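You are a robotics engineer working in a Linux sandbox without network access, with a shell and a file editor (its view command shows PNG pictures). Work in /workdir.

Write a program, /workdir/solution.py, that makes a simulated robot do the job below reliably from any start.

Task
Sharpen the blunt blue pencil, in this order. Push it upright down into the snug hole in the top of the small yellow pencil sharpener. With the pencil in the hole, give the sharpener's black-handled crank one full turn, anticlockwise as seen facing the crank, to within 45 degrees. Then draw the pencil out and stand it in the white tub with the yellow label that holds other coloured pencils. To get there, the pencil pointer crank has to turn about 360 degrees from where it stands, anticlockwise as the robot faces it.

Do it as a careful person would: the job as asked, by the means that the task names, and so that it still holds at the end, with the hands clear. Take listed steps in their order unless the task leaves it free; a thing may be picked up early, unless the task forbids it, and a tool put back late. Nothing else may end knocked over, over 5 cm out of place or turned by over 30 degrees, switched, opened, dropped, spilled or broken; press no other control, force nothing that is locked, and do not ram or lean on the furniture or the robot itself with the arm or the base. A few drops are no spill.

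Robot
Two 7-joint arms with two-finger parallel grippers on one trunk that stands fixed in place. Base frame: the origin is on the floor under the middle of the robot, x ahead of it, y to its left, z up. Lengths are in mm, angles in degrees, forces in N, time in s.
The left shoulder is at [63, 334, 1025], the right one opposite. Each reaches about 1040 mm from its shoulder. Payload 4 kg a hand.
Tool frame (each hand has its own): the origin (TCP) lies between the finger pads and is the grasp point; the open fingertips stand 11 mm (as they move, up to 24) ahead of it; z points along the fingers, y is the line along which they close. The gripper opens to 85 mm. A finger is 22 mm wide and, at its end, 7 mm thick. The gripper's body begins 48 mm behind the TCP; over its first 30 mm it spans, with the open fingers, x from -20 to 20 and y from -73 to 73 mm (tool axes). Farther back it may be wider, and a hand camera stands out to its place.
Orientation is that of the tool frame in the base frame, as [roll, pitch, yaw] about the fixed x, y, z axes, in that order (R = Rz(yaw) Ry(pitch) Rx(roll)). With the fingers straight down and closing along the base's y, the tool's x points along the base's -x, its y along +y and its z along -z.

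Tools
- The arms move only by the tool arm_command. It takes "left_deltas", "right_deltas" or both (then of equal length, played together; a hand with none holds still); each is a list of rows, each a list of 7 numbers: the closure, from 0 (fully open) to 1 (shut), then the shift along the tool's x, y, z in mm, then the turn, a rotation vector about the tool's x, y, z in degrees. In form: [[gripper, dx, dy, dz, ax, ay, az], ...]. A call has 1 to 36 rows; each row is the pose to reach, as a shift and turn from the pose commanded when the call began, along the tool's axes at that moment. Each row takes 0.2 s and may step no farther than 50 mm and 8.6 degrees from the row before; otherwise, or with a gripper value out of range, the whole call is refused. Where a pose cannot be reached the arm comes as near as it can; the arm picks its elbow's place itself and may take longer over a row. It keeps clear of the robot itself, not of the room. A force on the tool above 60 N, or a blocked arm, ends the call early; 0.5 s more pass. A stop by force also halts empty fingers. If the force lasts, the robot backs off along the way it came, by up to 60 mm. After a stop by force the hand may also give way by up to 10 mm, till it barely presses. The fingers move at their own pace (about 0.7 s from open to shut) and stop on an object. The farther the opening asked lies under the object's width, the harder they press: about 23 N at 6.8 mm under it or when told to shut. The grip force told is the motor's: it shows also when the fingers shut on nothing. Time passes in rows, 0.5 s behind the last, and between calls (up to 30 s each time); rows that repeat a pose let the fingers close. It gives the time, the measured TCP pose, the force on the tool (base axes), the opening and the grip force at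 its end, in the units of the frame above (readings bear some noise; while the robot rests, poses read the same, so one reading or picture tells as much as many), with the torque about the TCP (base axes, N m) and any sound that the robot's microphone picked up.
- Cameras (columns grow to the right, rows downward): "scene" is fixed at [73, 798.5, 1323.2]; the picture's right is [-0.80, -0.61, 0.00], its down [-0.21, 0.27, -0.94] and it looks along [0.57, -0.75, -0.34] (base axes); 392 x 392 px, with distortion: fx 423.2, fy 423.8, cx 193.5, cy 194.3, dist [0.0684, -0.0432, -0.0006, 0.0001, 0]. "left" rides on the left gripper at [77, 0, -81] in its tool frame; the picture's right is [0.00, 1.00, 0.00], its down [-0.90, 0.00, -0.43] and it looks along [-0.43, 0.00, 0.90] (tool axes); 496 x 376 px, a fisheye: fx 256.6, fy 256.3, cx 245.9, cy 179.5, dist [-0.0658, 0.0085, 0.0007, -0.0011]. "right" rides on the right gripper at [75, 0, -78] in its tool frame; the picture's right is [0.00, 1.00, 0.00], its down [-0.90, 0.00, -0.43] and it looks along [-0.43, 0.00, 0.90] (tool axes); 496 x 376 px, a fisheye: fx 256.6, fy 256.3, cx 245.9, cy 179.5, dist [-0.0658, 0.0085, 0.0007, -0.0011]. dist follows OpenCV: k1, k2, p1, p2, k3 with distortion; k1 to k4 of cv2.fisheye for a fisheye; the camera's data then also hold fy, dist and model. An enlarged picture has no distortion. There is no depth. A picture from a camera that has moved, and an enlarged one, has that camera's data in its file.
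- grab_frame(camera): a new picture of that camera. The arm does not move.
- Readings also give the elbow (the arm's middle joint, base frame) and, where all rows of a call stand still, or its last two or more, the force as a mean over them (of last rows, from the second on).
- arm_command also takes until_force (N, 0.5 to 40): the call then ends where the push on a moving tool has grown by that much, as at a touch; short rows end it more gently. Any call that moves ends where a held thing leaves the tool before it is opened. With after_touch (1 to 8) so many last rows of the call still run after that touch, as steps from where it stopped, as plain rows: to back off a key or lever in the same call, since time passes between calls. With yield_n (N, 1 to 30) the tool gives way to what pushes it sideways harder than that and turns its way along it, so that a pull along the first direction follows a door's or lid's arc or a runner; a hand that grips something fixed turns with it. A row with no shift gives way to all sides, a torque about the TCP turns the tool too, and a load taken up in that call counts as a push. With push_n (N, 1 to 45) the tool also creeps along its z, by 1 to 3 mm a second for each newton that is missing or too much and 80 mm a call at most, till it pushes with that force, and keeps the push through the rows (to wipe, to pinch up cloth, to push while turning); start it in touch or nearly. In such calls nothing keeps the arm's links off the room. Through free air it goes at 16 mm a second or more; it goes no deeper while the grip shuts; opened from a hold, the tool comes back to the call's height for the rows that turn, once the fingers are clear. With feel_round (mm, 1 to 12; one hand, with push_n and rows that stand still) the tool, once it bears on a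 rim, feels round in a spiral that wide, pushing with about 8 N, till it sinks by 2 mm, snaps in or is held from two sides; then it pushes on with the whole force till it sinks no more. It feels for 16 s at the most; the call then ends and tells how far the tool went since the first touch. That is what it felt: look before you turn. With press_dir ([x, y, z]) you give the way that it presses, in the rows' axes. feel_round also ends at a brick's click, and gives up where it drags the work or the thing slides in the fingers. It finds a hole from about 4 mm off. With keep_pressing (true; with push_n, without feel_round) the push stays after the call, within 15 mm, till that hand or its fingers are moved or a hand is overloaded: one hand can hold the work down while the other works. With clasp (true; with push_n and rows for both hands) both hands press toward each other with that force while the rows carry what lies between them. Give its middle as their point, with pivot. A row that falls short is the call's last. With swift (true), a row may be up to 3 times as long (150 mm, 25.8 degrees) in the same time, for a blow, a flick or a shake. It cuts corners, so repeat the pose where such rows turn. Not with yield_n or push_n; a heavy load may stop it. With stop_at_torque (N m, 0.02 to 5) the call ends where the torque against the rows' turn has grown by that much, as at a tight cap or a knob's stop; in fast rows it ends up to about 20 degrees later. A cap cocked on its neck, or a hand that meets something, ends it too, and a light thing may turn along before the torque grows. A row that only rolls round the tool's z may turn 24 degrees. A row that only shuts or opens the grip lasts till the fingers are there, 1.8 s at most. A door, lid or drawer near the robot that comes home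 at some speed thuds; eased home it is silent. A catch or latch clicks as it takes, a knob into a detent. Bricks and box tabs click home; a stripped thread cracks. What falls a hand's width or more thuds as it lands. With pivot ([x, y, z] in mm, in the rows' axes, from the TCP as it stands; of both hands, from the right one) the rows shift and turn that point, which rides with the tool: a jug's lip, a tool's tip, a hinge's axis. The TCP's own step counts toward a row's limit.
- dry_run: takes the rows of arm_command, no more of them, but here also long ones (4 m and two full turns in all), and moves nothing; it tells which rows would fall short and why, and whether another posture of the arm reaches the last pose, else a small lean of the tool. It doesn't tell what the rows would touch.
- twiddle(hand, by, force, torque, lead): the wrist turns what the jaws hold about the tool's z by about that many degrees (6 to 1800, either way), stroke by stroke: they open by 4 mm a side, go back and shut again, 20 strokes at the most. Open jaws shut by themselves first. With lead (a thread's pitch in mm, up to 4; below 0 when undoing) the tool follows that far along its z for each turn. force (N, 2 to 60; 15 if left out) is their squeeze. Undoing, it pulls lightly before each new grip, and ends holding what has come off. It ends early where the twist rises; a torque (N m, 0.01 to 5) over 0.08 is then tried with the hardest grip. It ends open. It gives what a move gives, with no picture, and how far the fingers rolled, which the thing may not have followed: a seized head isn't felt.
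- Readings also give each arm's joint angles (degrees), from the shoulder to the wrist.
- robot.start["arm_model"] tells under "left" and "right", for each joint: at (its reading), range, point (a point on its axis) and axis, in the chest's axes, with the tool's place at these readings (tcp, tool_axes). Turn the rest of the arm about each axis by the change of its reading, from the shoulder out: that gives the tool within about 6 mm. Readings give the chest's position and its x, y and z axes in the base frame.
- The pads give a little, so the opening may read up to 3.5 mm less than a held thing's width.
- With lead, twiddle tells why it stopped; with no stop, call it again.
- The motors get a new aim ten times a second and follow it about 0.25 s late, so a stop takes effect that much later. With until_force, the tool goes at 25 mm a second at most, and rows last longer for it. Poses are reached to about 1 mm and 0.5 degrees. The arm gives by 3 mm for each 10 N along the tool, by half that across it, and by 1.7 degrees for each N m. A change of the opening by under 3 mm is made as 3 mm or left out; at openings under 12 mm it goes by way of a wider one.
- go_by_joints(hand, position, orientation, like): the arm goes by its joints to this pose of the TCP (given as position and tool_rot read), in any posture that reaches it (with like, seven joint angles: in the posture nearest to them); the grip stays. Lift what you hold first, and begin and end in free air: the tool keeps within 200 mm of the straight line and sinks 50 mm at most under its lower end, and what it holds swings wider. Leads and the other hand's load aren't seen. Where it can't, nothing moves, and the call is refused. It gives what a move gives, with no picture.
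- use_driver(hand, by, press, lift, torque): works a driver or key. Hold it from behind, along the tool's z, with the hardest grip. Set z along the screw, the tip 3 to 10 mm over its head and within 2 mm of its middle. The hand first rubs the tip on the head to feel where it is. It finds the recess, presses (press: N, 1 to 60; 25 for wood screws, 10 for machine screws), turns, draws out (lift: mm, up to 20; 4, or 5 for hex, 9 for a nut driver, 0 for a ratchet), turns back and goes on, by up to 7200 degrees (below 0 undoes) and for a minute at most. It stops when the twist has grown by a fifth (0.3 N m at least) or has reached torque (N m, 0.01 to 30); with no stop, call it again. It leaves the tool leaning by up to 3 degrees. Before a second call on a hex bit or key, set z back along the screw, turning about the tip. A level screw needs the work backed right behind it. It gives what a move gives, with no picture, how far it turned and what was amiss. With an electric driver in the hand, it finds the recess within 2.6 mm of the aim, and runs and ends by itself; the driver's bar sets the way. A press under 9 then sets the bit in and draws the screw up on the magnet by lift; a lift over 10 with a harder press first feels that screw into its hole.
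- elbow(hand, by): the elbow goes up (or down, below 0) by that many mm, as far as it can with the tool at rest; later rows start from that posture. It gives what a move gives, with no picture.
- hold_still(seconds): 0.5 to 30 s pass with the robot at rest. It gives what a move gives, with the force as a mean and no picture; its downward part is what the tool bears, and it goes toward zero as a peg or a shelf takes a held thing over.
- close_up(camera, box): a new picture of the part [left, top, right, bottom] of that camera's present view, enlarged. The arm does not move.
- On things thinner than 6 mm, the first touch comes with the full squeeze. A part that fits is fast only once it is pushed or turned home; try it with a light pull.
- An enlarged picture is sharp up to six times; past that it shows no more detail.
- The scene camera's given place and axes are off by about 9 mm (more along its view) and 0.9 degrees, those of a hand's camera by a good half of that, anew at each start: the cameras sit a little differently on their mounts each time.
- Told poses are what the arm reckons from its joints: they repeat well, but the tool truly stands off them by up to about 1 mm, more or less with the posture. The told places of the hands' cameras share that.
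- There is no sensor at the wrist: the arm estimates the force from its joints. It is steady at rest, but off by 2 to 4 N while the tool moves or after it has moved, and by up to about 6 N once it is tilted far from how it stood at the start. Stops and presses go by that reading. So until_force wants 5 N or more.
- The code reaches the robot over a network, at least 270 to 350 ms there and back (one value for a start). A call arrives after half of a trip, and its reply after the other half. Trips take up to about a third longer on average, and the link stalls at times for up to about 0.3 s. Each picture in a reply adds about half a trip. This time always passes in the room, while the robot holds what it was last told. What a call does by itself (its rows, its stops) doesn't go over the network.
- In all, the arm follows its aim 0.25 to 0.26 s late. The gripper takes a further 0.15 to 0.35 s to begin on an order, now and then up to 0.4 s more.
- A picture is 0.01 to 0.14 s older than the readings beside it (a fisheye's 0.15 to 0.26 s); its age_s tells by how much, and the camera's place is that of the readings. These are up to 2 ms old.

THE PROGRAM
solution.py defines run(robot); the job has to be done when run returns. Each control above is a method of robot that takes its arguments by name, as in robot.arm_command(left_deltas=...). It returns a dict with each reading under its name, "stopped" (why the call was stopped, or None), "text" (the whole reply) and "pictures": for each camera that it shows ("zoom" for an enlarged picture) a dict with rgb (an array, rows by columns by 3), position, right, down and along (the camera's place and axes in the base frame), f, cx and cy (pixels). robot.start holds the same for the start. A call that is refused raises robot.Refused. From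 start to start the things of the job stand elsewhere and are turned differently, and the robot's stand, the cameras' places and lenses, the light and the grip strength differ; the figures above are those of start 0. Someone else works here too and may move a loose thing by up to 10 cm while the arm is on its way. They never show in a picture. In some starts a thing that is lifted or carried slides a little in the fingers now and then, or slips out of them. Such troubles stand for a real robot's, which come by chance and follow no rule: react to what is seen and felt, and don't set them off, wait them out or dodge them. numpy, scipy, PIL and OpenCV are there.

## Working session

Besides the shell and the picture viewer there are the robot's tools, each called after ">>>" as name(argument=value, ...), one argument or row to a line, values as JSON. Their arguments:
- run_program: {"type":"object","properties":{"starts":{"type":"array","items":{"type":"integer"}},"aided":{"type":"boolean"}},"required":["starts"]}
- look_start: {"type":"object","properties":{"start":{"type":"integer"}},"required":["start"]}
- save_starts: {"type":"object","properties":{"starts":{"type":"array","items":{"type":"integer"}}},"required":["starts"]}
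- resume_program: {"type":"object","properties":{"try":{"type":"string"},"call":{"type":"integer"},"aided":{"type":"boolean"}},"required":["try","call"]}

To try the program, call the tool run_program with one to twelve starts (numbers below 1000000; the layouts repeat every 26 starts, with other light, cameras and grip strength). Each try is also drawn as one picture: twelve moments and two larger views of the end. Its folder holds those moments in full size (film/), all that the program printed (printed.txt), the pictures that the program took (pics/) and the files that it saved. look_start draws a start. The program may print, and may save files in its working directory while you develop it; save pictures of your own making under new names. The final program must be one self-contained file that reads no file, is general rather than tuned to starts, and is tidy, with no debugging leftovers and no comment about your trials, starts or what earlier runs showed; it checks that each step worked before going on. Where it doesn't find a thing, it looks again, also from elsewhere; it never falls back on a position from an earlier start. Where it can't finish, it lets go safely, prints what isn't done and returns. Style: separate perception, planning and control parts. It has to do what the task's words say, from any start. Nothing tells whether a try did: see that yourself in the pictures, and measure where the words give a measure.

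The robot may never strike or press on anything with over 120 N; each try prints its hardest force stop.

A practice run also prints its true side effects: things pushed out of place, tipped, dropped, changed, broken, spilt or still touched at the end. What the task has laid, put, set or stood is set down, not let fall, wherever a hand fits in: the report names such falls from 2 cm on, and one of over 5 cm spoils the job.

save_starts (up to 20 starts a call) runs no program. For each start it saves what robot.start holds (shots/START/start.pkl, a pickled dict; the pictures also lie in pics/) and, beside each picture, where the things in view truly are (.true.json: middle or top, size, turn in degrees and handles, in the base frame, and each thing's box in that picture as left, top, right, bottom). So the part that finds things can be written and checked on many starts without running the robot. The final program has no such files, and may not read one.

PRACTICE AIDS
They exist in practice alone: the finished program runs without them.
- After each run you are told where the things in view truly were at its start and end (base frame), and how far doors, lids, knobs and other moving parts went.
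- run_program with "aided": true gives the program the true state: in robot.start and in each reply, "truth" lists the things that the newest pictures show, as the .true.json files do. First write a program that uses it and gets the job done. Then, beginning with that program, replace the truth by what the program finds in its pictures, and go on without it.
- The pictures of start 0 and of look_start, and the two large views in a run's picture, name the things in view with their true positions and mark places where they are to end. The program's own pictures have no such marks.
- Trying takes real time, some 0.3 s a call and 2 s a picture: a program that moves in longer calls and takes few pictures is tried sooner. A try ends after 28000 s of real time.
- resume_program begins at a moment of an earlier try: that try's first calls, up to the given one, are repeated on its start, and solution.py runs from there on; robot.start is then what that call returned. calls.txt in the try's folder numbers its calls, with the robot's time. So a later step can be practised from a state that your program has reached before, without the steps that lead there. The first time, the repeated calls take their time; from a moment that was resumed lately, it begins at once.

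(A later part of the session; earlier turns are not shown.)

View /workdir/pics/scene_0.jpg

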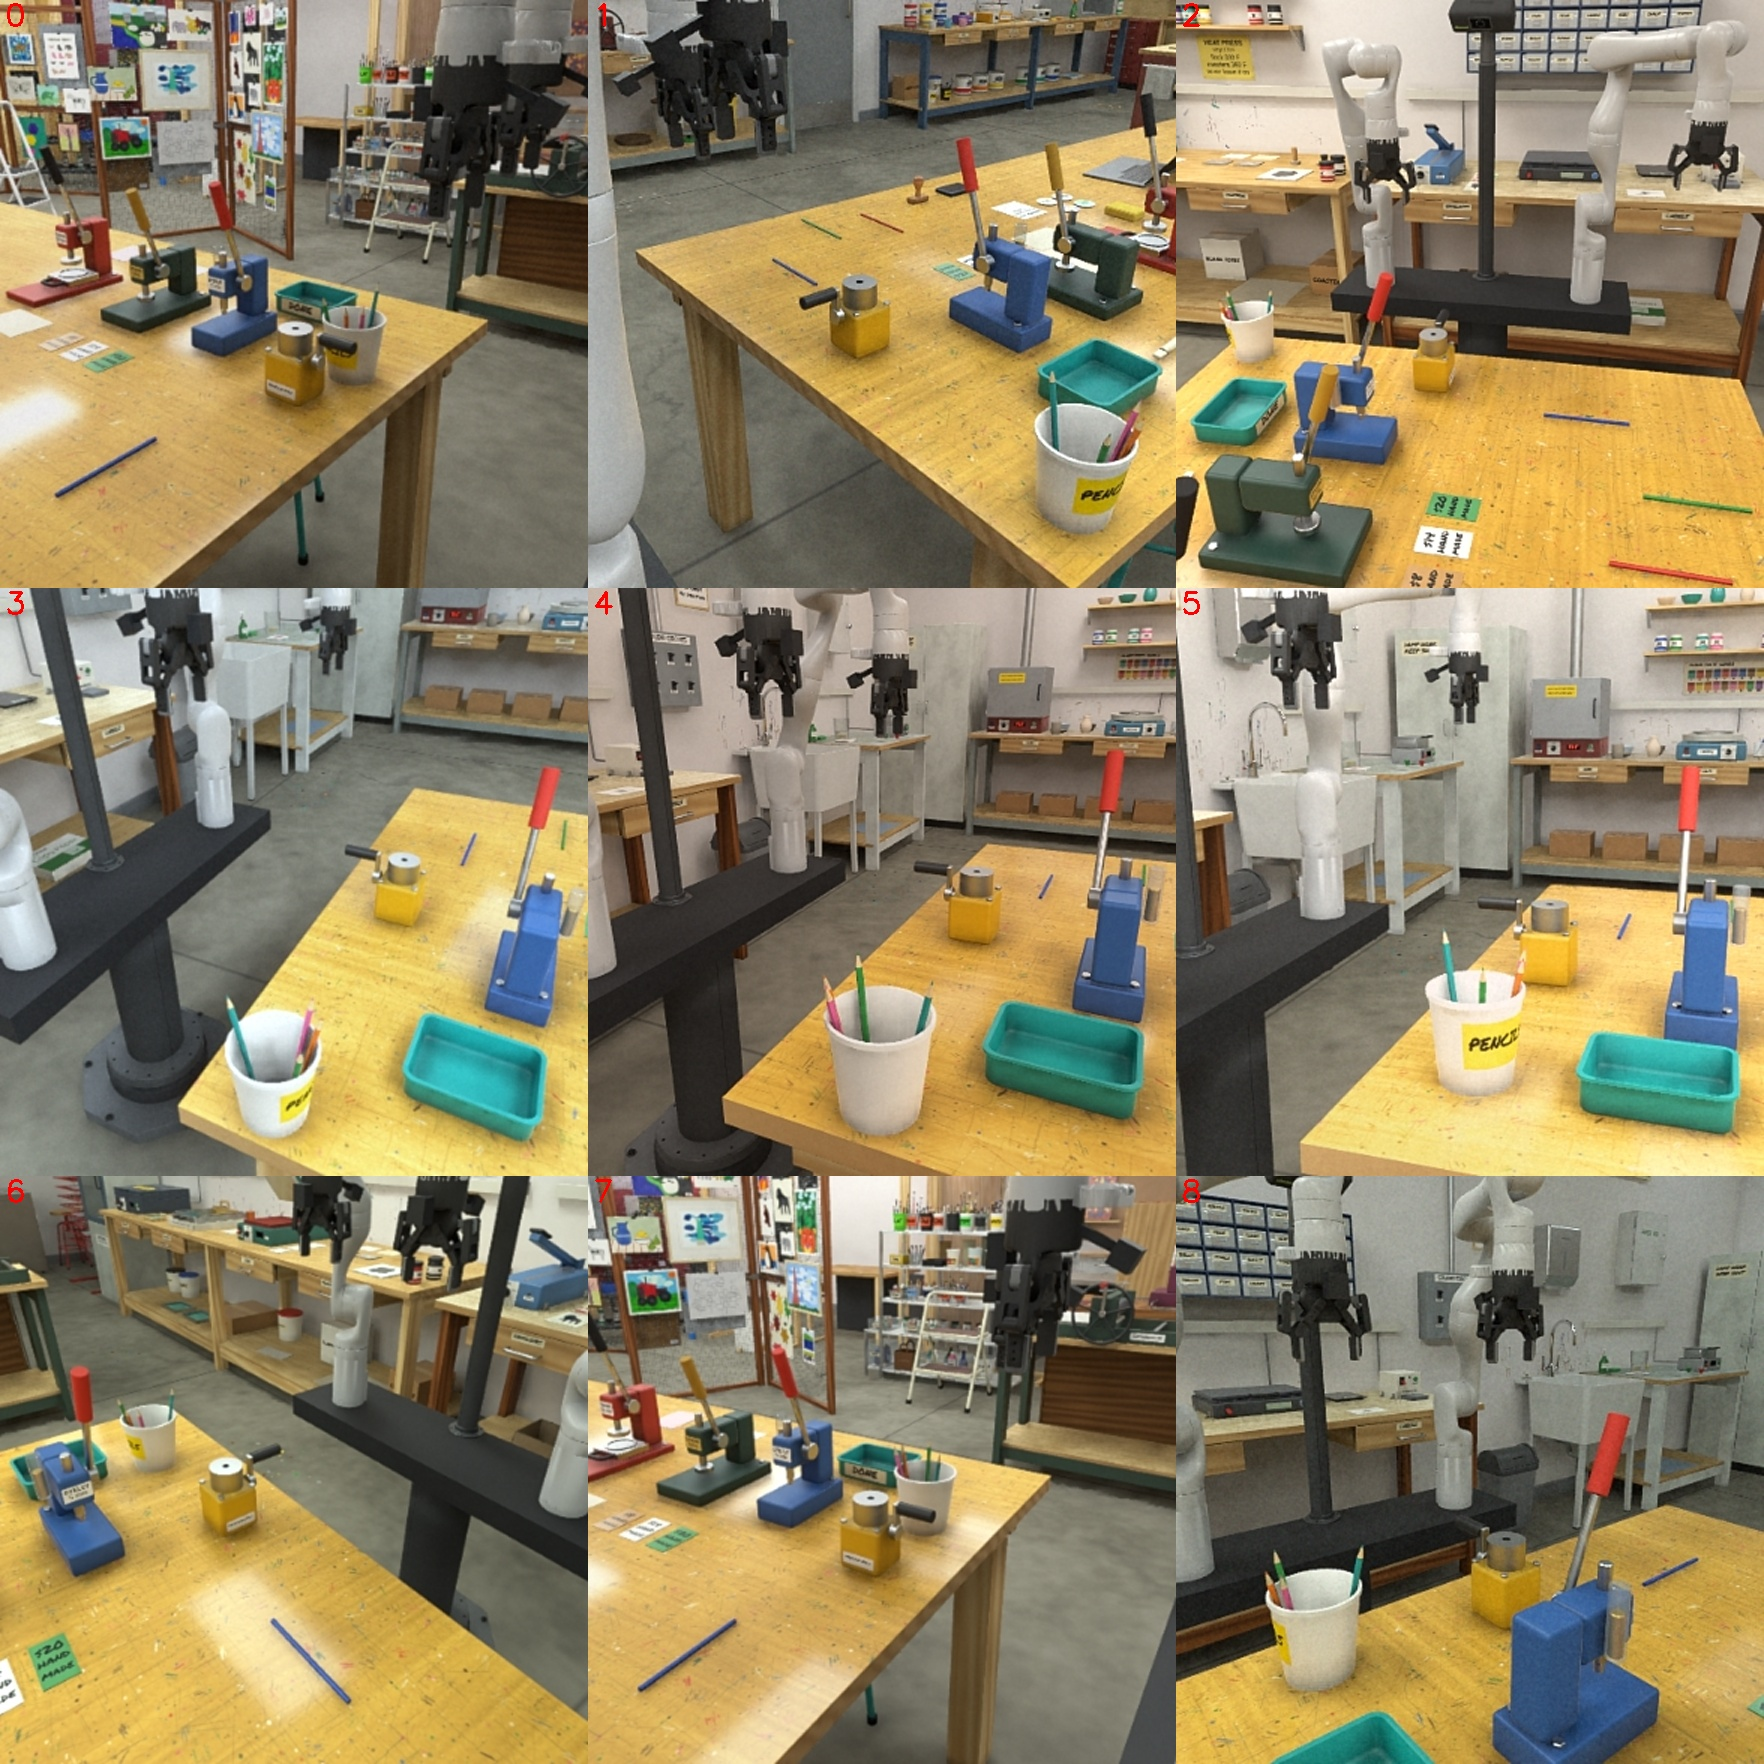

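View /workdir/pics/scene_9.jpg

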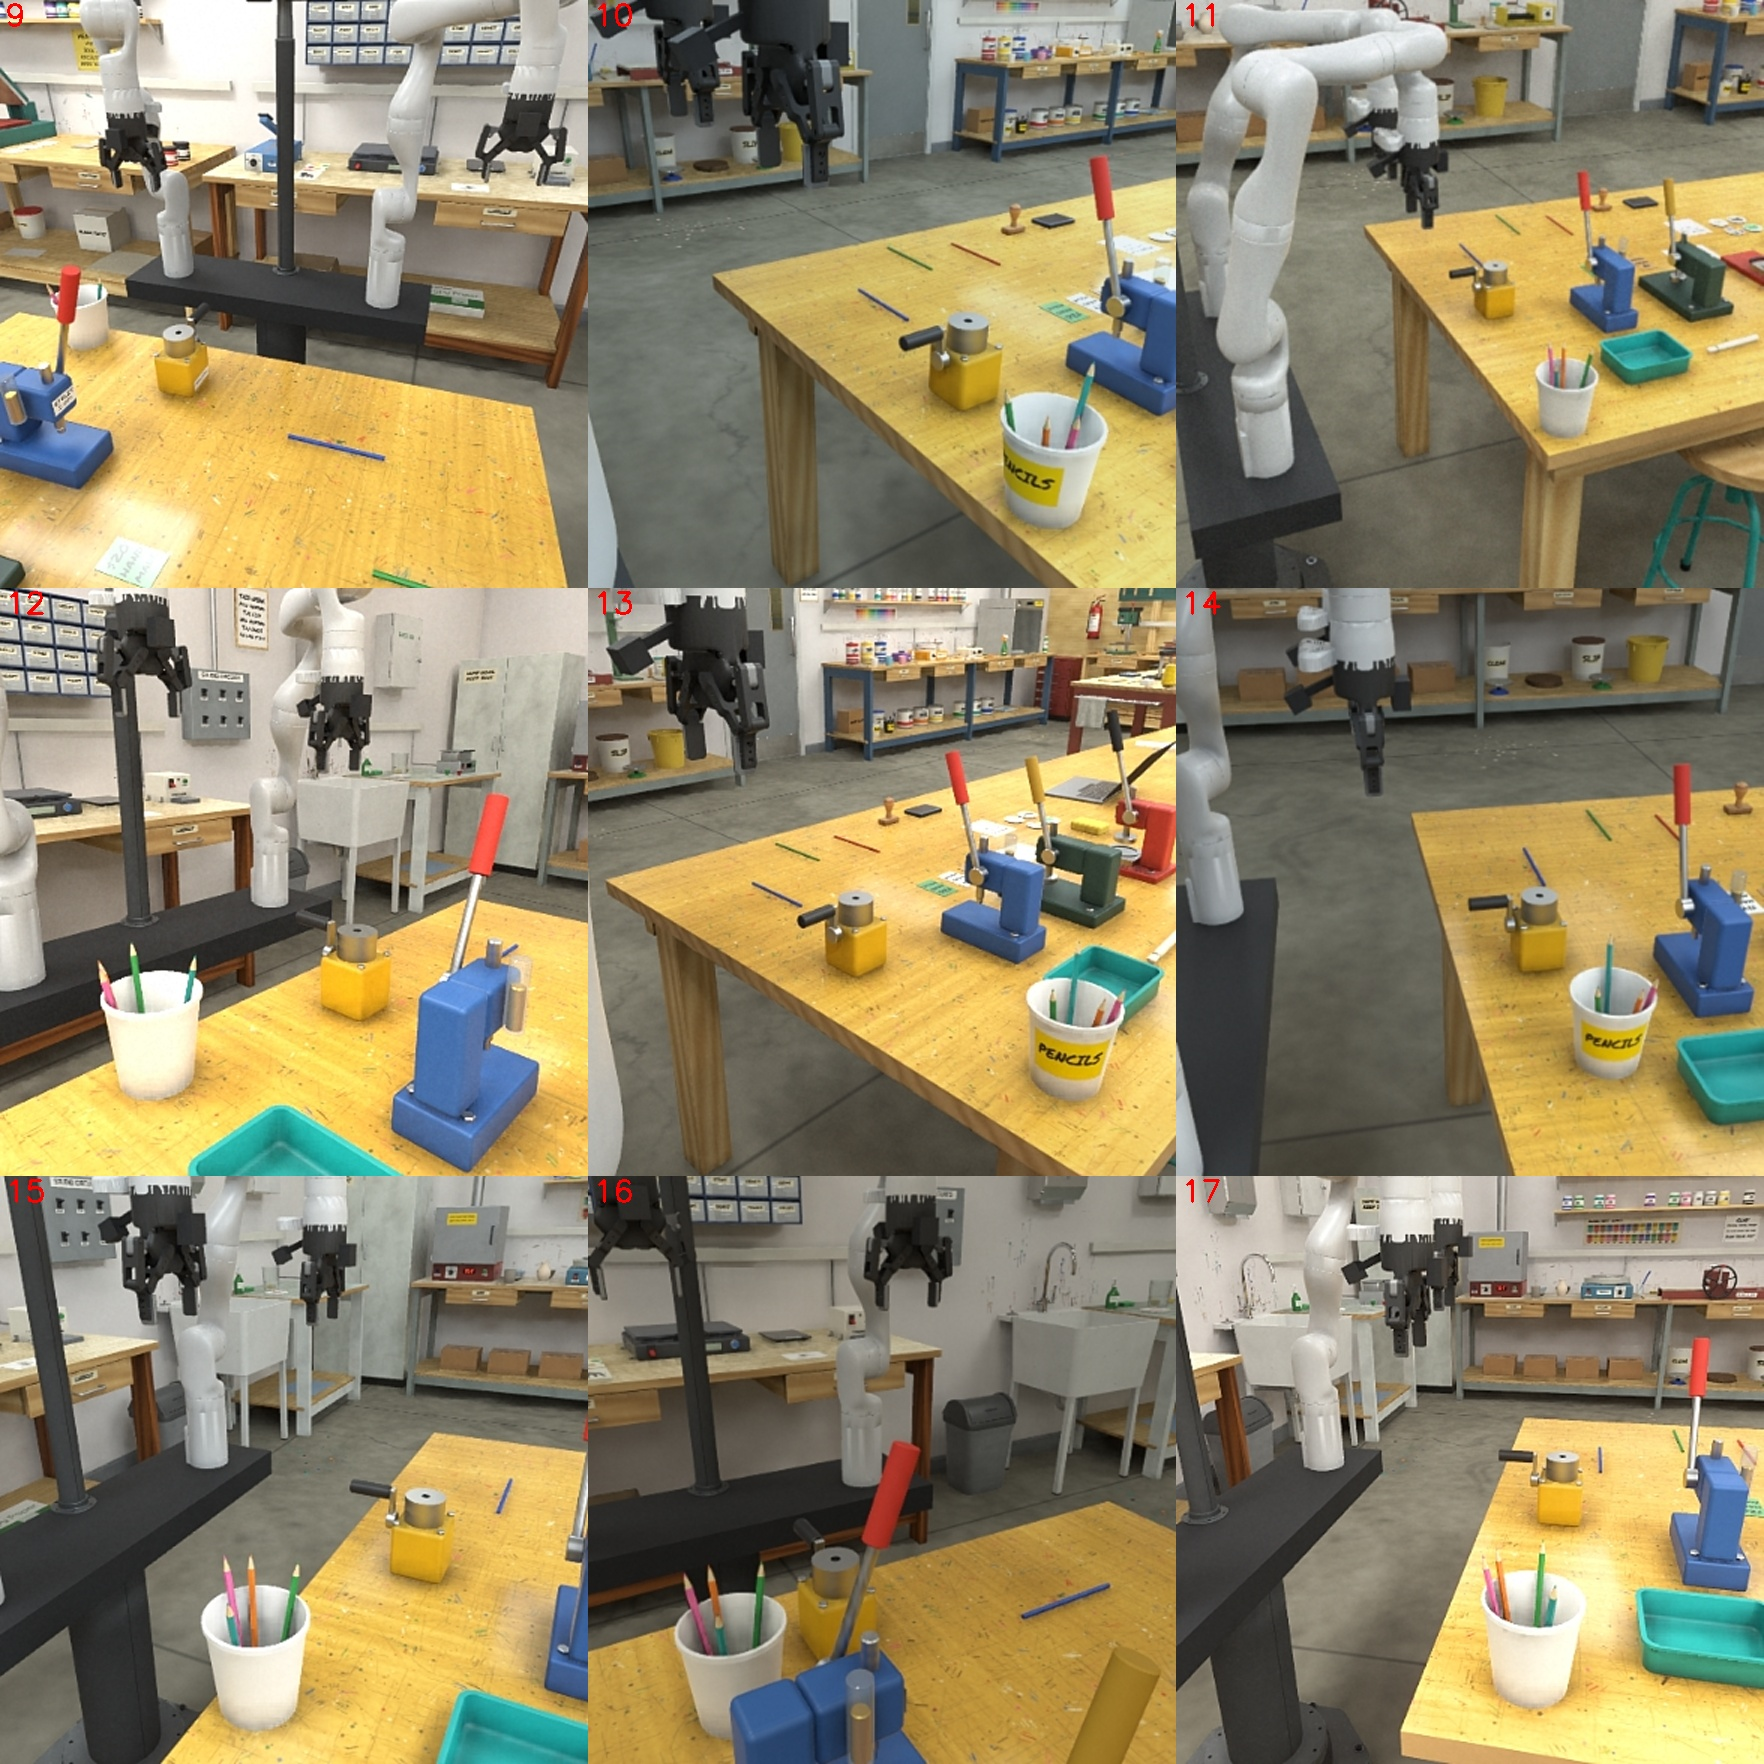

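View /workdir/pics/scene_18.jpg

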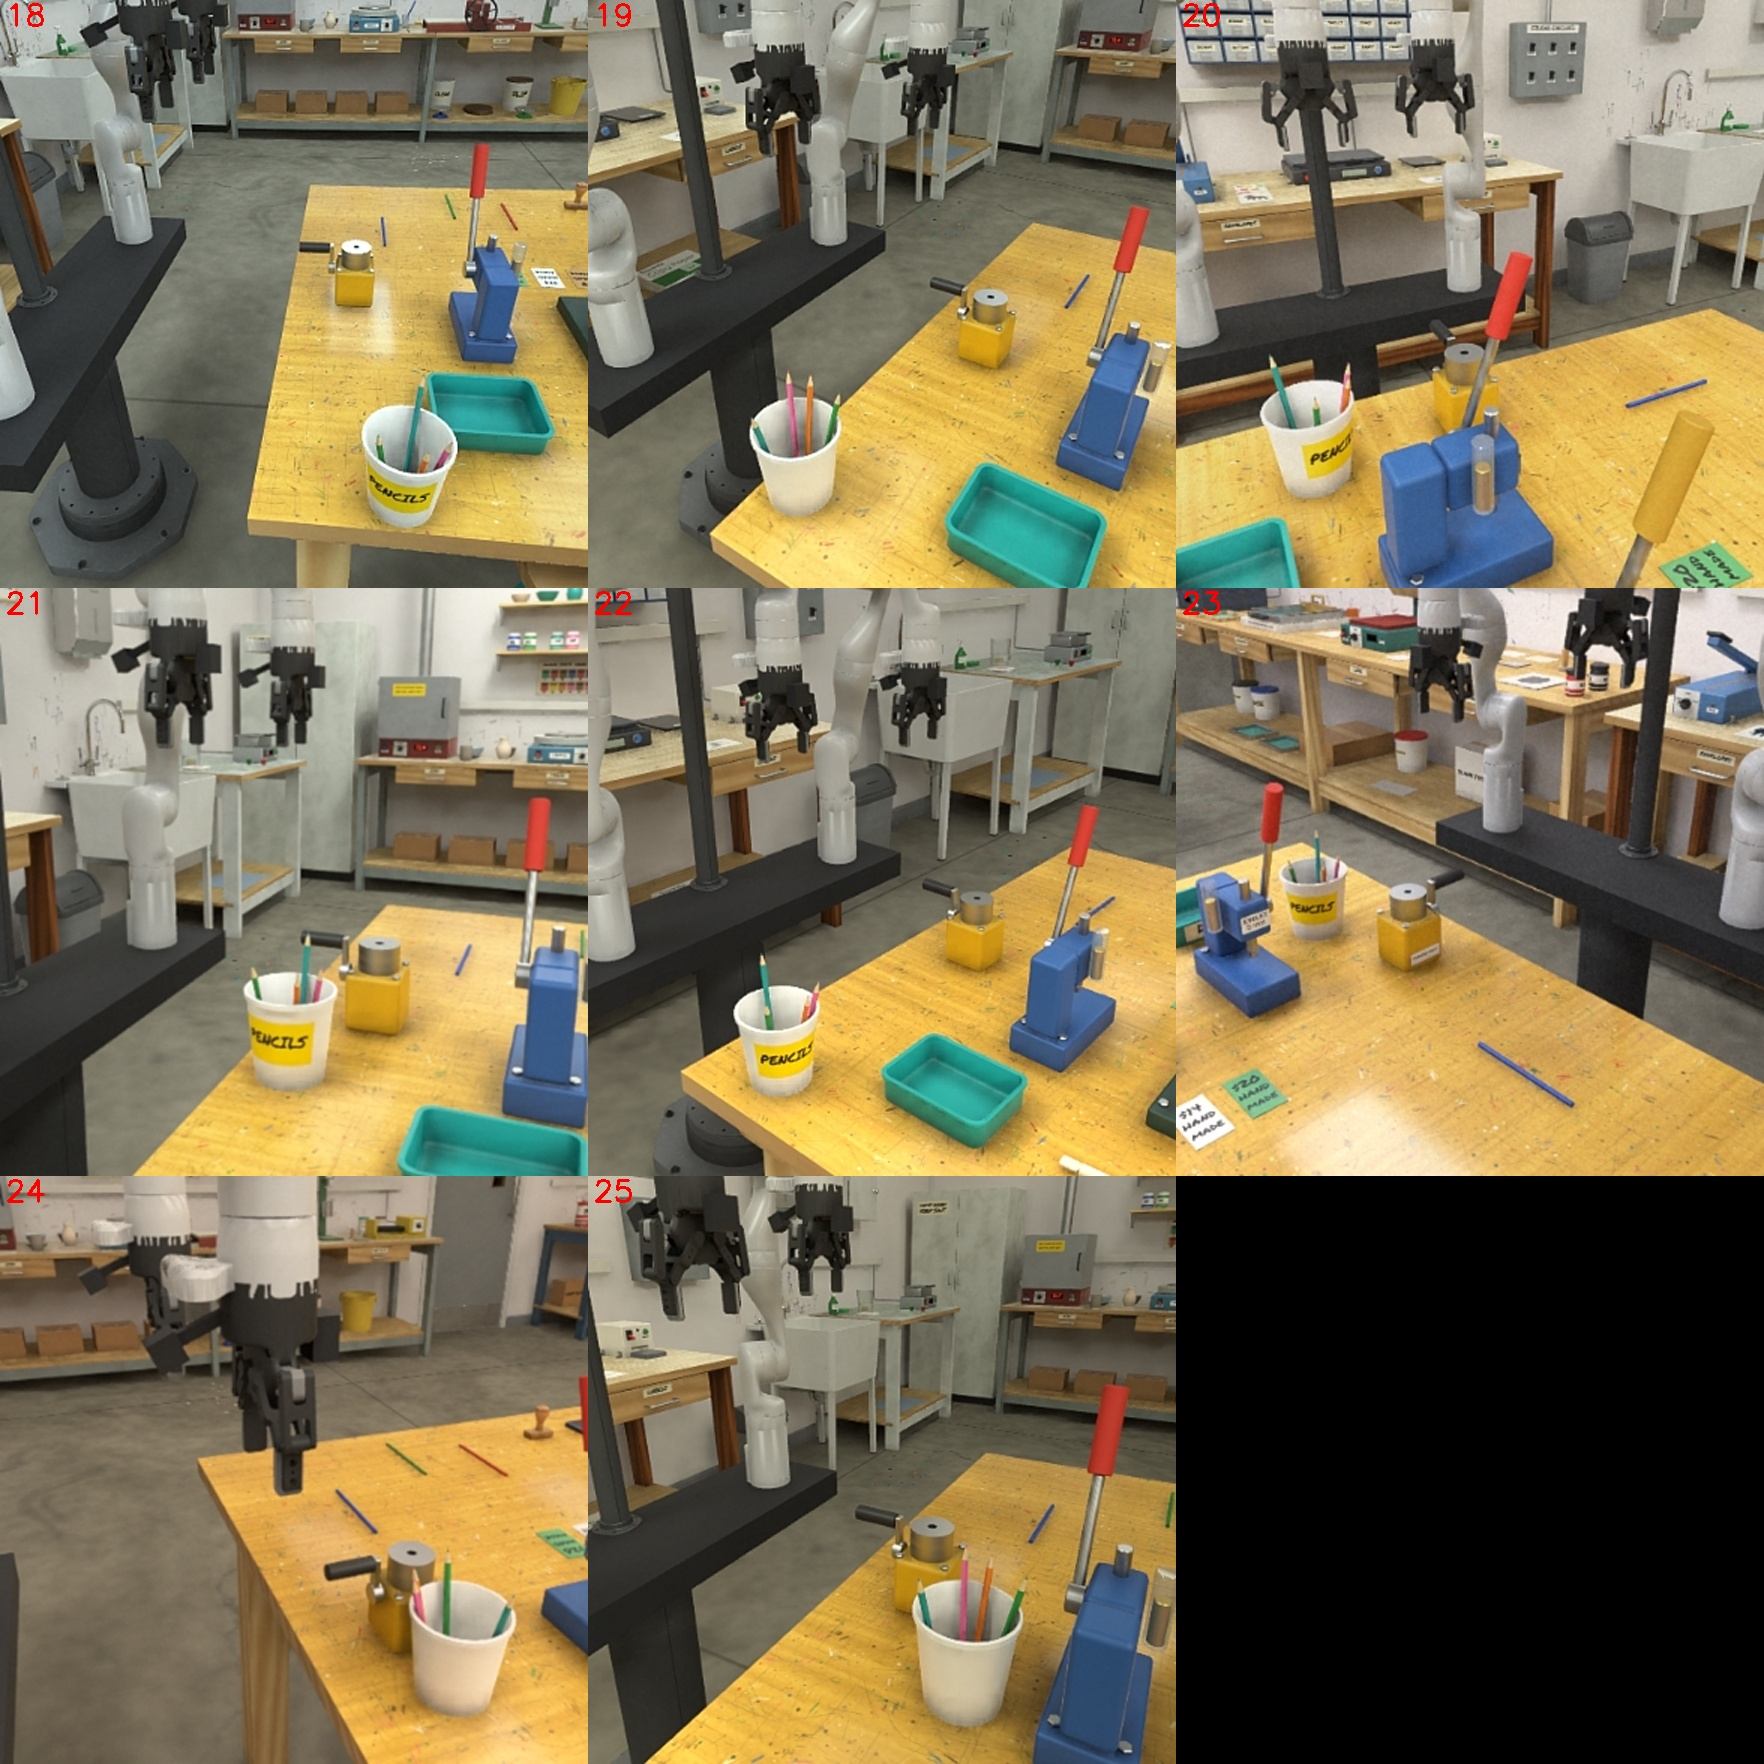

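```bash
cd /workdir; python3 - <<'E'
import json
for s in [1,7,8,9,21,23,24]:
    seen=set()
    for c in ['scene','left','right']:
        for t in json.load(open(f'shots/{s}/pics/000_{c}.true.json'))['things']:
            if t['name'] in ('table pencils','pencil tub','eyelet press lever'):
                t.pop('box',None); k=json.dumps(t)
                if k not in seen: seen.add(k); print(s,k)
E
```

```text
1 {"name": "table pencils", "top": [583.0, -476.0, 784.0], "size": [62.0, 62.0], "yaw": -6.0}
7 {"name": "pencil tub", "centre": [609.0, -124.0, 838.0], "size": [112.0, 112.0, 115.0], "yaw": 51.0, "tilt": 0, "foot_top_z": [780.0, 895.0]}
7 {"name": "eyelet press lever", "centre": [824.0, -11.0, 1026.0], "handles": [[824.0, 9.0, 1082.0]], "moves": "turns", "axis": [-1.0, 0.0, 0.0], "pivot": [824.0, -50.0, 917.0], "now": -0.0, "shut_open": [0.0, 65.0]}
8 {"name": "table pencils", "top": [572.0, -284.0, 784.0], "size": [62.0, 62.0], "yaw": -30.0}
8 {"name": "pencil tub", "centre": [572.0, -284.0, 838.0], "size": [112.0, 112.0, 115.0], "yaw": -30.0, "tilt": 0, "foot_top_z": [780.0, 895.0]}
9 {"name": "table pencils", "top": [535.0, -297.0, 784.0], "size": [62.0, 62.0], "yaw": 6.0}
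9 {"name": "pencil tub", "centre": [535.0, -297.0, 838.0], "size": [112.0, 112.0, 115.0], "yaw": 6.0, "tilt": 0, "foot_top_z": [780.0, 895.0]}
9 {"name": "eyelet press lever", "centre": [824.0, -61.0, 1026.0], "handles": [[824.0, -41.0, 1082.0]], "moves": "turns", "axis": [-1.0, 0.0, 0.0], "pivot": [824.0, -100.0, 917.0], "now": -0.0, "shut_open": [0.0, 65.0]}
21 {"name": "pencil tub", "centre": [554.0, -193.0, 838.0], "size": [112.0, 112.0, 115.0], "yaw": -2.0, "tilt": 0, "foot_top_z": [780.0, 895.0]}
23 {"name": "pencil tub", "centre": [726.0, -140.0, 838.0], "size": [112.0, 112.0, 115.0], "yaw": 137.0, "tilt": 0, "foot_top_z": [780.0, 895.0]}
24 {"name": "pencil tub", "centre": [672.0, -112.0, 838.0], "size": [112.0, 112.0, 115.0], "yaw": -163.0, "tilt": 0, "foot_top_z": [780.0, 895.0]}
```

```bash
mkdir -p /workdir/dev && cd /workdir/dev && cat > lib0.py <<'E'
import numpy as np, cv2, pickle, time
from scipy.spatial.transform import Rotation as Rot
def unit(v):
    v=np.asarray(v,float); return v/np.linalg.norm(v)
def frame(z,x):
    z=unit(z); x=np.asarray(x,float); x=unit(x-z*(x@z)); return np.column_stack([x,np.cross(z,x),z])
def rot(axis,deg): return Rot.from_rotvec(unit(axis)*np.radians(deg)).as_matrix()
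DOWN=frame([0,0,-1],[-1,0,0])
CAM=np.array([76.,0,-80]); 
def cam_pose(pos,target,up):
    a=unit(np.asarray(target,float)-pos); Rc=frame(a,up)
    R=Rc@rot([0,1,0],25.55)
    return np.asarray(pos,float)-R@CAM,R
def project(pic,P):
    P=np.atleast_2d(P)-pic['position']; x=P@pic['right'];y=P@pic['down'];z=P@pic['along']
    if pic.get('model')=='fisheye':
        r=np.hypot(x,y)+1e-9;t=np.arctan2(r,z);k=pic['dist'];td=t*(1+k[0]*t**2+k[1]*t**4+k[2]*t**6+k[3]*t**8)
        u,v=x/r*td,y/r*td
    else:
        u,v=x/z,y/z
        if pic.get('model')=='radial':
            k=pic['dist'];r2=u*u+v*v;g=1+k[0]*r2+k[1]*r2**2+k[4]*r2**3
            u,v=u*g+2*k[2]*u*v+k[3]*(r2+2*u*u),v*g+k[2]*(r2+2*v*v)+2*k[3]*u*v
    return np.c_[pic['f']*u+pic['cx'],pic.get('fy',pic['f'])*v+pic['cy']]
class B:
    def __init__(s,robot):
        s.r=robot; s.last=robot.start; s.grip={'left':0.,'right':0.}; s.n=0; s.log=[]
    def pose(s,h):
        return np.array(s.last[h+'_position'],float),Rot.from_euler('xyz',s.last[h+'_tool_rot'],degrees=True).as_matrix()
    def show(s,h,tag=''):
        l=s.last; print(tag,h,'t',l['clock'],l[h+'_position'],l[h+'_tool_rot'],'F',l[h+'_contact_force'],'T',l[h+'_wrist_torque'],'w',l[h+'_width'],l[h+'_finger_force'],'J',l[h+'_joint angles'],l['stopped'])
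    def rows(s,h,poses):
        p0,R0=s.pose(h)
        return [[s.grip[h],*(R0.T@(p-p0)),*Rot.from_matrix(R0.T@R).as_rotvec(degrees=True)] for p,R in poses]
    def line(s,a,b,step=40,ang=8):
        rv=Rot.from_matrix(a[1].T@b[1]).as_rotvec()
        n=int(max(1,np.ceil(np.linalg.norm(b[0]-a[0])/step),np.ceil(np.degrees(np.linalg.norm(rv))/ang)))
        return [(a[0]+(b[0]-a[0])*t,a[1]@Rot.from_rotvec(rv*t).as_matrix()) for t in np.arange(1,n+1)/n]
    def play(s,h,poses,**kw):
        for i in range(0,len(poses),36):
            s.last=s.r.arm_command(**{h+'_deltas':[[float(x) for x in r] for r in s.rows(h,poses[i:i+36])]},**kw)
            if s.last['stopped']: print('STOP',s.last['stopped']); break
        return s.last
    def move(s,h,p,R=None,step=40,ang=8,**kw):
        a=s.pose(h); R=a[1] if R is None else R
        s.play(h,s.line(a,(np.asarray(p,float),R),step,ang),**kw); s.show(h,'move'); return s.last
    def setgrip(s,h,g):
        s.grip[h]=g; s.last=s.r.arm_command(**{h+'_deltas':[[g,0,0,0,0,0,0]]}); s.show(h,'grip')
    def save(s,pic,name):
        cv2.imwrite(name+'.png',pic['rgb'][:,:,::-1]); pickle.dump(pic,open(name+'.pkl','wb')); return pic
    def grab(s,c,name):
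        r=s.r.grab_frame(camera=c); return s.save(r['pictures'][c],name)
    def zoom(s,c,pic,P,half,name):
        u,v=project(pic,P)[0]
        r=s.r.close_up(camera=c,box=[int(u-half),int(v-half),int(u+half),int(v+half)]); p=r['pictures']['zoom']
        print('zoom',name,u,v,{k:(x if k!='rgb' else x.shape) for k,x in p.items()})
        return s.save(p,name)
E
cat > e1.py <<'E'
def run(robot):
    b=B(robot)
    b.move('left',[720,335,900],DOWN); print(b.last['text'], list(b.last['pictures']), list(b.last))
    p=b.grab('left','e_l0')
    b.zoom('left',p,[750,250,783],30,'e_l1'); b.zoom('left',p,[750,420,783],30,'e_l2')
    b.move('right',[600,-100,1150],DOWN)
    b.move('right',[670,0,1000],DOWN)
    p=b.grab('right','e_r0')
    b.zoom('right',p,[670,0,900],40,'e_r1')
    b.move('right',[620,0,1000],DOWN)
    p=b.grab('right','e_r2')
    b.zoom('right',p,[620,0,900],90,'e_r3')
    b.move('left',[650,335,1000],DOWN)
    b.move('left',*cam_pose([620,260,960],[620,0,860],[0,0,1]))
    p=b.grab('left','e_l3')
    b.zoom('left',p,[630,0,850],90,'e_l4')
    b.zoom('scene',b.r.start['pictures']['scene'],[630,0,850],40,'e_s0')
    print(robot.dry_run(left_deltas=[[0,0,0,900,0,0,0]])['text'])
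E
cat lib0.py e1.py > ../solution.py
```

```text
(no output)
```

>>> run_program(
  starts=[0],
  aided=true,
)

```text
start 0: the program ran to its end; ended at 24 s after 17 calls; force stops 0; side effects: none; picture: runs/003_start0/film.png
truly, at the start (base frame, mm): blunt pencil middle [750.0, 335.0, 783.0], turned -180.0 degrees; pencil pointer hole top [670.0, 0.0, 865.0], turned -180.0 degrees; pencil pointer crank middle [598.0, 0.0, 887.0], turned to 0.0 degrees (shut 0.0, open 360.0); colored pencil middle [600.0, -95.0, 863.0], turned -133.0 degrees; colored pencil middle [618.0, -84.0, 861.0], turned -164.0 degrees; colored pencil middle [620.0, -166.0, 868.0], turned -14.0 degrees; colored pencil middle [659.0, -94.0, 863.0], turned 137.0 degrees
truly, at the end (base frame, mm): blunt pencil middle [750.0, 335.0, 783.0], turned -180.0 degrees; pencil pointer hole top [670.0, 0.0, 865.0], turned -180.0 degrees; pencil pointer crank middle [598.0, 0.0, 887.0], turned to 0.0 degrees (shut 0.0, open 360.0); colored pencil middle [618.0, -84.0, 861.0], turned -164.0 degrees; colored pencil middle [600.0, -95.0, 863.0], turned -133.0 degrees; colored pencil middle [659.0, -94.0, 863.0], turned 137.0 degrees; pencil tub middle [630.0, -124.0, 838.0], turned 167.0 degrees; colored pencil middle [620.0, -166.0, 868.0], turned -14.0 degrees; eyelet press lever middle [874.0, -61.0, 1026.0], turned to -0.0 degrees (shut 0.0, open 65.0); eyelet press ram middle [910.0, -80.0, 914.0], slid to -0.0 (shut 0.0, open 20.0); price tag middle [1030.0, 120.0, 781.0], turned 178.0 degrees
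truly, parts that move: pencil pointer crank turns from 0 (shut) to 360 (open) degrees: 0 at the start, 0 to 0 on the way, 0 at the end; eyelet press lever turns from 0 (shut) to 65 (open) degrees: -0 at the start, -0 to -0 on the way, -0 at the end; eyelet press ram slides from 0 (shut) to 20 (open) mm: -0 at the start, -0 to -0 on the way, -0 at the end
91.171904144514 {'position': array([643.5, 334.5, 981.2]), 'right': array([-2.e-04,  1.e+00, -7.e-04]), 'down': array([9.023e-01, 5.000e-04, 4.312e-01]), 'along': array([ 4.312e-01, -6.000e-04, -9.023e-01]), 'f': 1751.2, 'cx': -434.6, 'cy': 159.1, 'age_s': 0.178, 'rgb': (496, 496, 3)}
move right t 7.1 [599.7, -100.4, 1148.4] [-180.0, -0.1, -180.0] F [-0.8, -0.9, -2.7] T [-0.04, -0.06, 0.04] w 85.1 0.1 J [22.6, 47.4, -2.4, 14.5, 2.0, 118.1, 156.7] None
move right t 12.8 [644.2, -35.4, 1052.4] [-179.8, 0.3, 180.0] F [-2.2, -1.2, 0.1] T [0.01, -0.35, 0.15] w 85.1 0.1 J [26.9, 62.0, 7.2, 1.5, -6.8, 116.4, 153.4] None
zoom e_r1 280.8460490036462 171.1275948318752 {'position': array([ 568.1,  -34.3, 1130.3]), 'right': array([-7.0e-04,  1.0e+00, -1.4e-03]), 'down': array([0.9004, 0.0013, 0.435 ]), 'along': array([ 0.435 , -0.001 , -0.9004]), 'f': 1518.9, 'cx': 35.2, 'cy': 301.7, 'age_s': 0.204, 'rgb': (496, 496, 3)}
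move right t 15.4 [620.1, 0.3, 1000.2] [179.7, -0.1, -180.0] F [-0.5, -1.4, -2.2] T [0.27, -0.05, 0.01] w 85.1 0.1 J [32.1, 53.2, 7.3, 30.9, -6.2, 96.1, 151.7] None
zoom e_r3 242.89179115362566 168.97159116164894 {'position': array([ 544.2,    1.4, 1078.7]), 'right': array([-8.0e-04,  1.0e+00,  4.7e-03]), 'down': array([ 0.9034, -0.0013,  0.4288]), 'along': array([ 0.4288,  0.0046, -0.9034]), 'f': 625.2, 'cx': 259.8, 'cy': 282.9, 'age_s': 0.174, 'rgb': (496, 496, 3)}
move left t 18.0 [649.9, 334.8, 999.5] [-180.0, 0.1, -180.0] F [0.3, -0.1, 0.1] T [0.11, 0.09, -0.03] w 85.1 0.2 J [-7.7, 42.3, -16.7, 54.3, 11.2, 84.6, 174.1] None
move left t 22.0 [619.9, 174.3, 891.8] [4.0, -85.7, 85.8] F [0.0, 0.4, -4.5] T [-0.58, 0.08, -0.03] w 85.1 0.2 J [-31.9, 81.6, -34.6, 70.0, -52.4, 80.9, 137.4] None
zoom e_l4 236.39441793542326 188.22421828080698 {'position': array([620.9, 261. , 961.9]), 'right': array([-1.    ,  0.0036,  0.0037]), 'down': array([-0.0021,  0.3624, -0.9321]), 'along': array([-0.0047, -0.932 , -0.3624]), 'f': 625.2, 'cx': 278.1, 'cy': 221.6, 'age_s': 0.184, 'rgb': (496, 496, 3)}
zoom e_s0 209.6639840689392 237.82764847592387 {'position': array([  73. ,  798.5, 1323.2]), 'right': array([-0.7953, -0.6062,  0.    ]), 'down': array([-0.2081,  0.2731, -0.9392]), 'along': array([ 0.5693, -0.747 , -0.3433]), 'f': 2076.9, 'cx': 119.9, 'cy': -12.9, 'age_s': 0.024, 'rgb': (392, 392, 3)}
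left hand would fall short: row 1 (row 1: joint 4 at its end (1 is at the shoulder); short by 280.0 mm and 0.0 degrees; no clear posture reaches the last pose from here)
```

```bash
cd /workdir; ls runs/003_start0 runs/003_start0/*/; head -c 2500 runs/003_start0/printed.txt; cat runs/003_start0/calls.txt | cut -c1-200
cat > dev/mont.py <<'E'
import sys,cv2,numpy as np
out,cols,size=sys.argv[1],int(sys.argv[2]),int(sys.argv[3])
ims=[]
for f in sys.argv[4:]:
    im=cv2.imread(f)
    if im is None: print('missing',f); continue
    k=size/max(im.shape[:2]); im=cv2.resize(im,None,fx=k,fy=k,interpolation=cv2.INTER_AREA if k<1 else cv2.INTER_CUBIC)
    c=np.zeros((size,size,3),np.uint8); c[:im.shape[0],:im.shape[1]]=im[:size,:size]
    cv2.putText(c,'/'.join(f.split('/')[-2:])[-34:],(3,14),0,.45,(0,0,255),1); ims.append(c)
while len(ims)%cols: ims.append(np.zeros((size,size,3),np.uint8))
cv2.imwrite(out,np.vstack([np.hstack(ims[i:i+cols]) for i in range(0,len(ims),cols)]))
E
python3 dev/mont.py pics/m.jpg 4 496 $(find runs/003_start0 -name 'e_*.png' | sort)
```

```text
runs/003_start0:
calls.txt
e_l0.pkl
e_l0.png
e_l1.pkl
e_l1.png
e_l2.pkl
e_l2.png
e_l3.pkl
e_l3.png
e_l4.pkl
e_l4.png
e_r0.pkl
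e_r0.png
e_r1.pkl
e_r1.png
e_r2.pkl
e_r2.png
e_r3.pkl
e_r3.png
e_s0.pkl
e_s0.png
film
film.png
pics
printed.txt
solution.py

runs/003_start0/film/:
00_0s.png
01_0s.png
02_7s.png
03_7s.png
04_13s.png
05_13s.png
06_18s.png
07_18s.png
08_23s.png
09_23s.png
10_24s.png
11_24s.png

runs/003_start0/pics/:
000_left.json
000_left.png
000_right.json
000_right.png
000_scene.json
000_scene.png
002_left.json
002_left.png
003_zoom.json
003_zoom.png
004_zoom.json
004_zoom.png
009_right.json
009_right.png
010_zoom.json
010_zoom.png
012_right.json
012_right.png
013_zoom.json
013_zoom.png
017_left.json
017_left.png
018_zoom.json
018_zoom.png
019_zoom.json
019_zoom.png
move left t 3.3 [720.3, 335.2, 900.1] [180.0, -0.2, -180.0] F [-2.9, -0.3, -0.5] T [0.09, -0.4, 0.08] w 85.1 0.0 J [-5.2, 57.3, -14.6, 42.0, 12.3, 81.9, 175.4] None
clock: 3.3
left_position: [720.3, 335.2, 900.1]
left_tool_rot: [180.0, -0.2, -180.0]
left_contact_force: [-2.9, -0.3, -0.5]
left_wrist_torque: [0.09, -0.4, 0.08]
left_width: 85.1
left_finger_force: 0.0
left_joint angles: [-5.2, 57.3, -14.6, 42.0, 12.3, 81.9, 175.4]
left_elbow: [411.0, 367.2, 1253.0]
right_position: [363.0, -100.9, 1197.2]
right_tool_rot: [-180.0, 0.1, -180.0]
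right_contact_force: [-0.3, -0.1, 0.4]
right_wrist_torque: [0.02, -0.01, 0.01]
right_width: 85.1
right_finger_force: 0.0
right_joint angles: [33.3, 10.1, -4.8, 67.5, 0.9, 102.4, 142.2]
right_elbow: [124.1, -293.9, 1439.1]
left joints allow a turn about the tool's z of: [0.0, -360.0]
chest position: [0.0, -0.1, 1024.7]
chest axes: [[1.0, 0.0, 0.0], [0.0, 1.0, 0.0], [0.0, 0.0, 1.0]] [] ['stopped', 'text', 'clock', 'left_position', 'left_tool_rot', 'left_contact_force', 'left_wrist_torque', 'left_width', 'left_finger_force', 'left_joint angles', 'left_elbow', 'right_position', 'right_tool_rot', 'right_contact_force', 'right_wrist_torque', 'right_width', 'right_finger_force', 'right_joint angles', 'right_elbow', "left joints allow a turn about the tool's z of", 'chest position', 'chest axes', 'truth', 'pictures']
zoom e_l1 154.1671247240742 191.0289370335595 {'position': array([643.6, 334.5, 981.1]), 'right': array([-2.e-04,  1.e+00, -7.e-04]), 'down': array([9.023e-01, 5.000e-04, 4.310e-01]), 'along': array([ 4.310e-01, -6.000e-04, -9.023e-01]), 'f': 1754.6, 'cx': 930.1, 'cy': 158.9, 'age_s': 0.163, 'rgb': (496, 496, 3)}
zoom e_l2 338.21842325982567 191.171904144514 {'position': array([643.5, 334.5, 981.2]), 'right': array([-2.e-04,  1.e+00, -7.e-04]), 'down': array([9.023e-01, 5.000e-04, 4.312e-01]), 'along': array([ 4.312e-01, -6.000e-04, -9.023e-01]), 'f': 1751.2, 'cx': -434.6, 'cy': 159.1, 'age_s': 0.178, 'rgb': (496, 496, 3)}
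move right t 7.1 [599.7, -100.4, 1148.4] [-180.0, -0.1, -180.0] F [-0.8, -0.9, -2.7] T [-0.04, -0.06, 0.04] w 85.1 0.1 J [22.6, 47.4, -2.4, 14.5, 2.0, 118.1, 156.7] None
move right t 12.8 [644.2, -35.4, 1052.4] [-179.8, 0.3, 180.0] F [-2.2, -1.2, 0.1] T [0.01, -0.35, 0.15] w 85.1 0.1 J [26.9, 62.0, 7.2, 1.5, -6.8, 116.4, 153.4] None
zoom e_r1 280.8460490036462 171.1275948318752 {'position': array([ 568.1,  -34.3, 1130.3]), 'right': array([-7.0e-04,  1.0e+00, -1.4e-03]), 'down': array([0.9004, 0.00131 3.3 s arm_command
2 3.6 s grab_frame
3 4.0 s close_up
4 4.5 s close_up
5 7.1 s arm_command
6 12.8 s arm_command
7 13.1 s grab_frame
8 13.6 s close_up
9 15.4 s arm_command
10 15.8 s grab_frame
11 16.2 s close_up
12 18.0 s arm_command
13 22.0 s arm_command
14 22.3 s grab_frame
15 22.8 s close_up
16 23.2 s close_up
17 23.7 s dry_run
```

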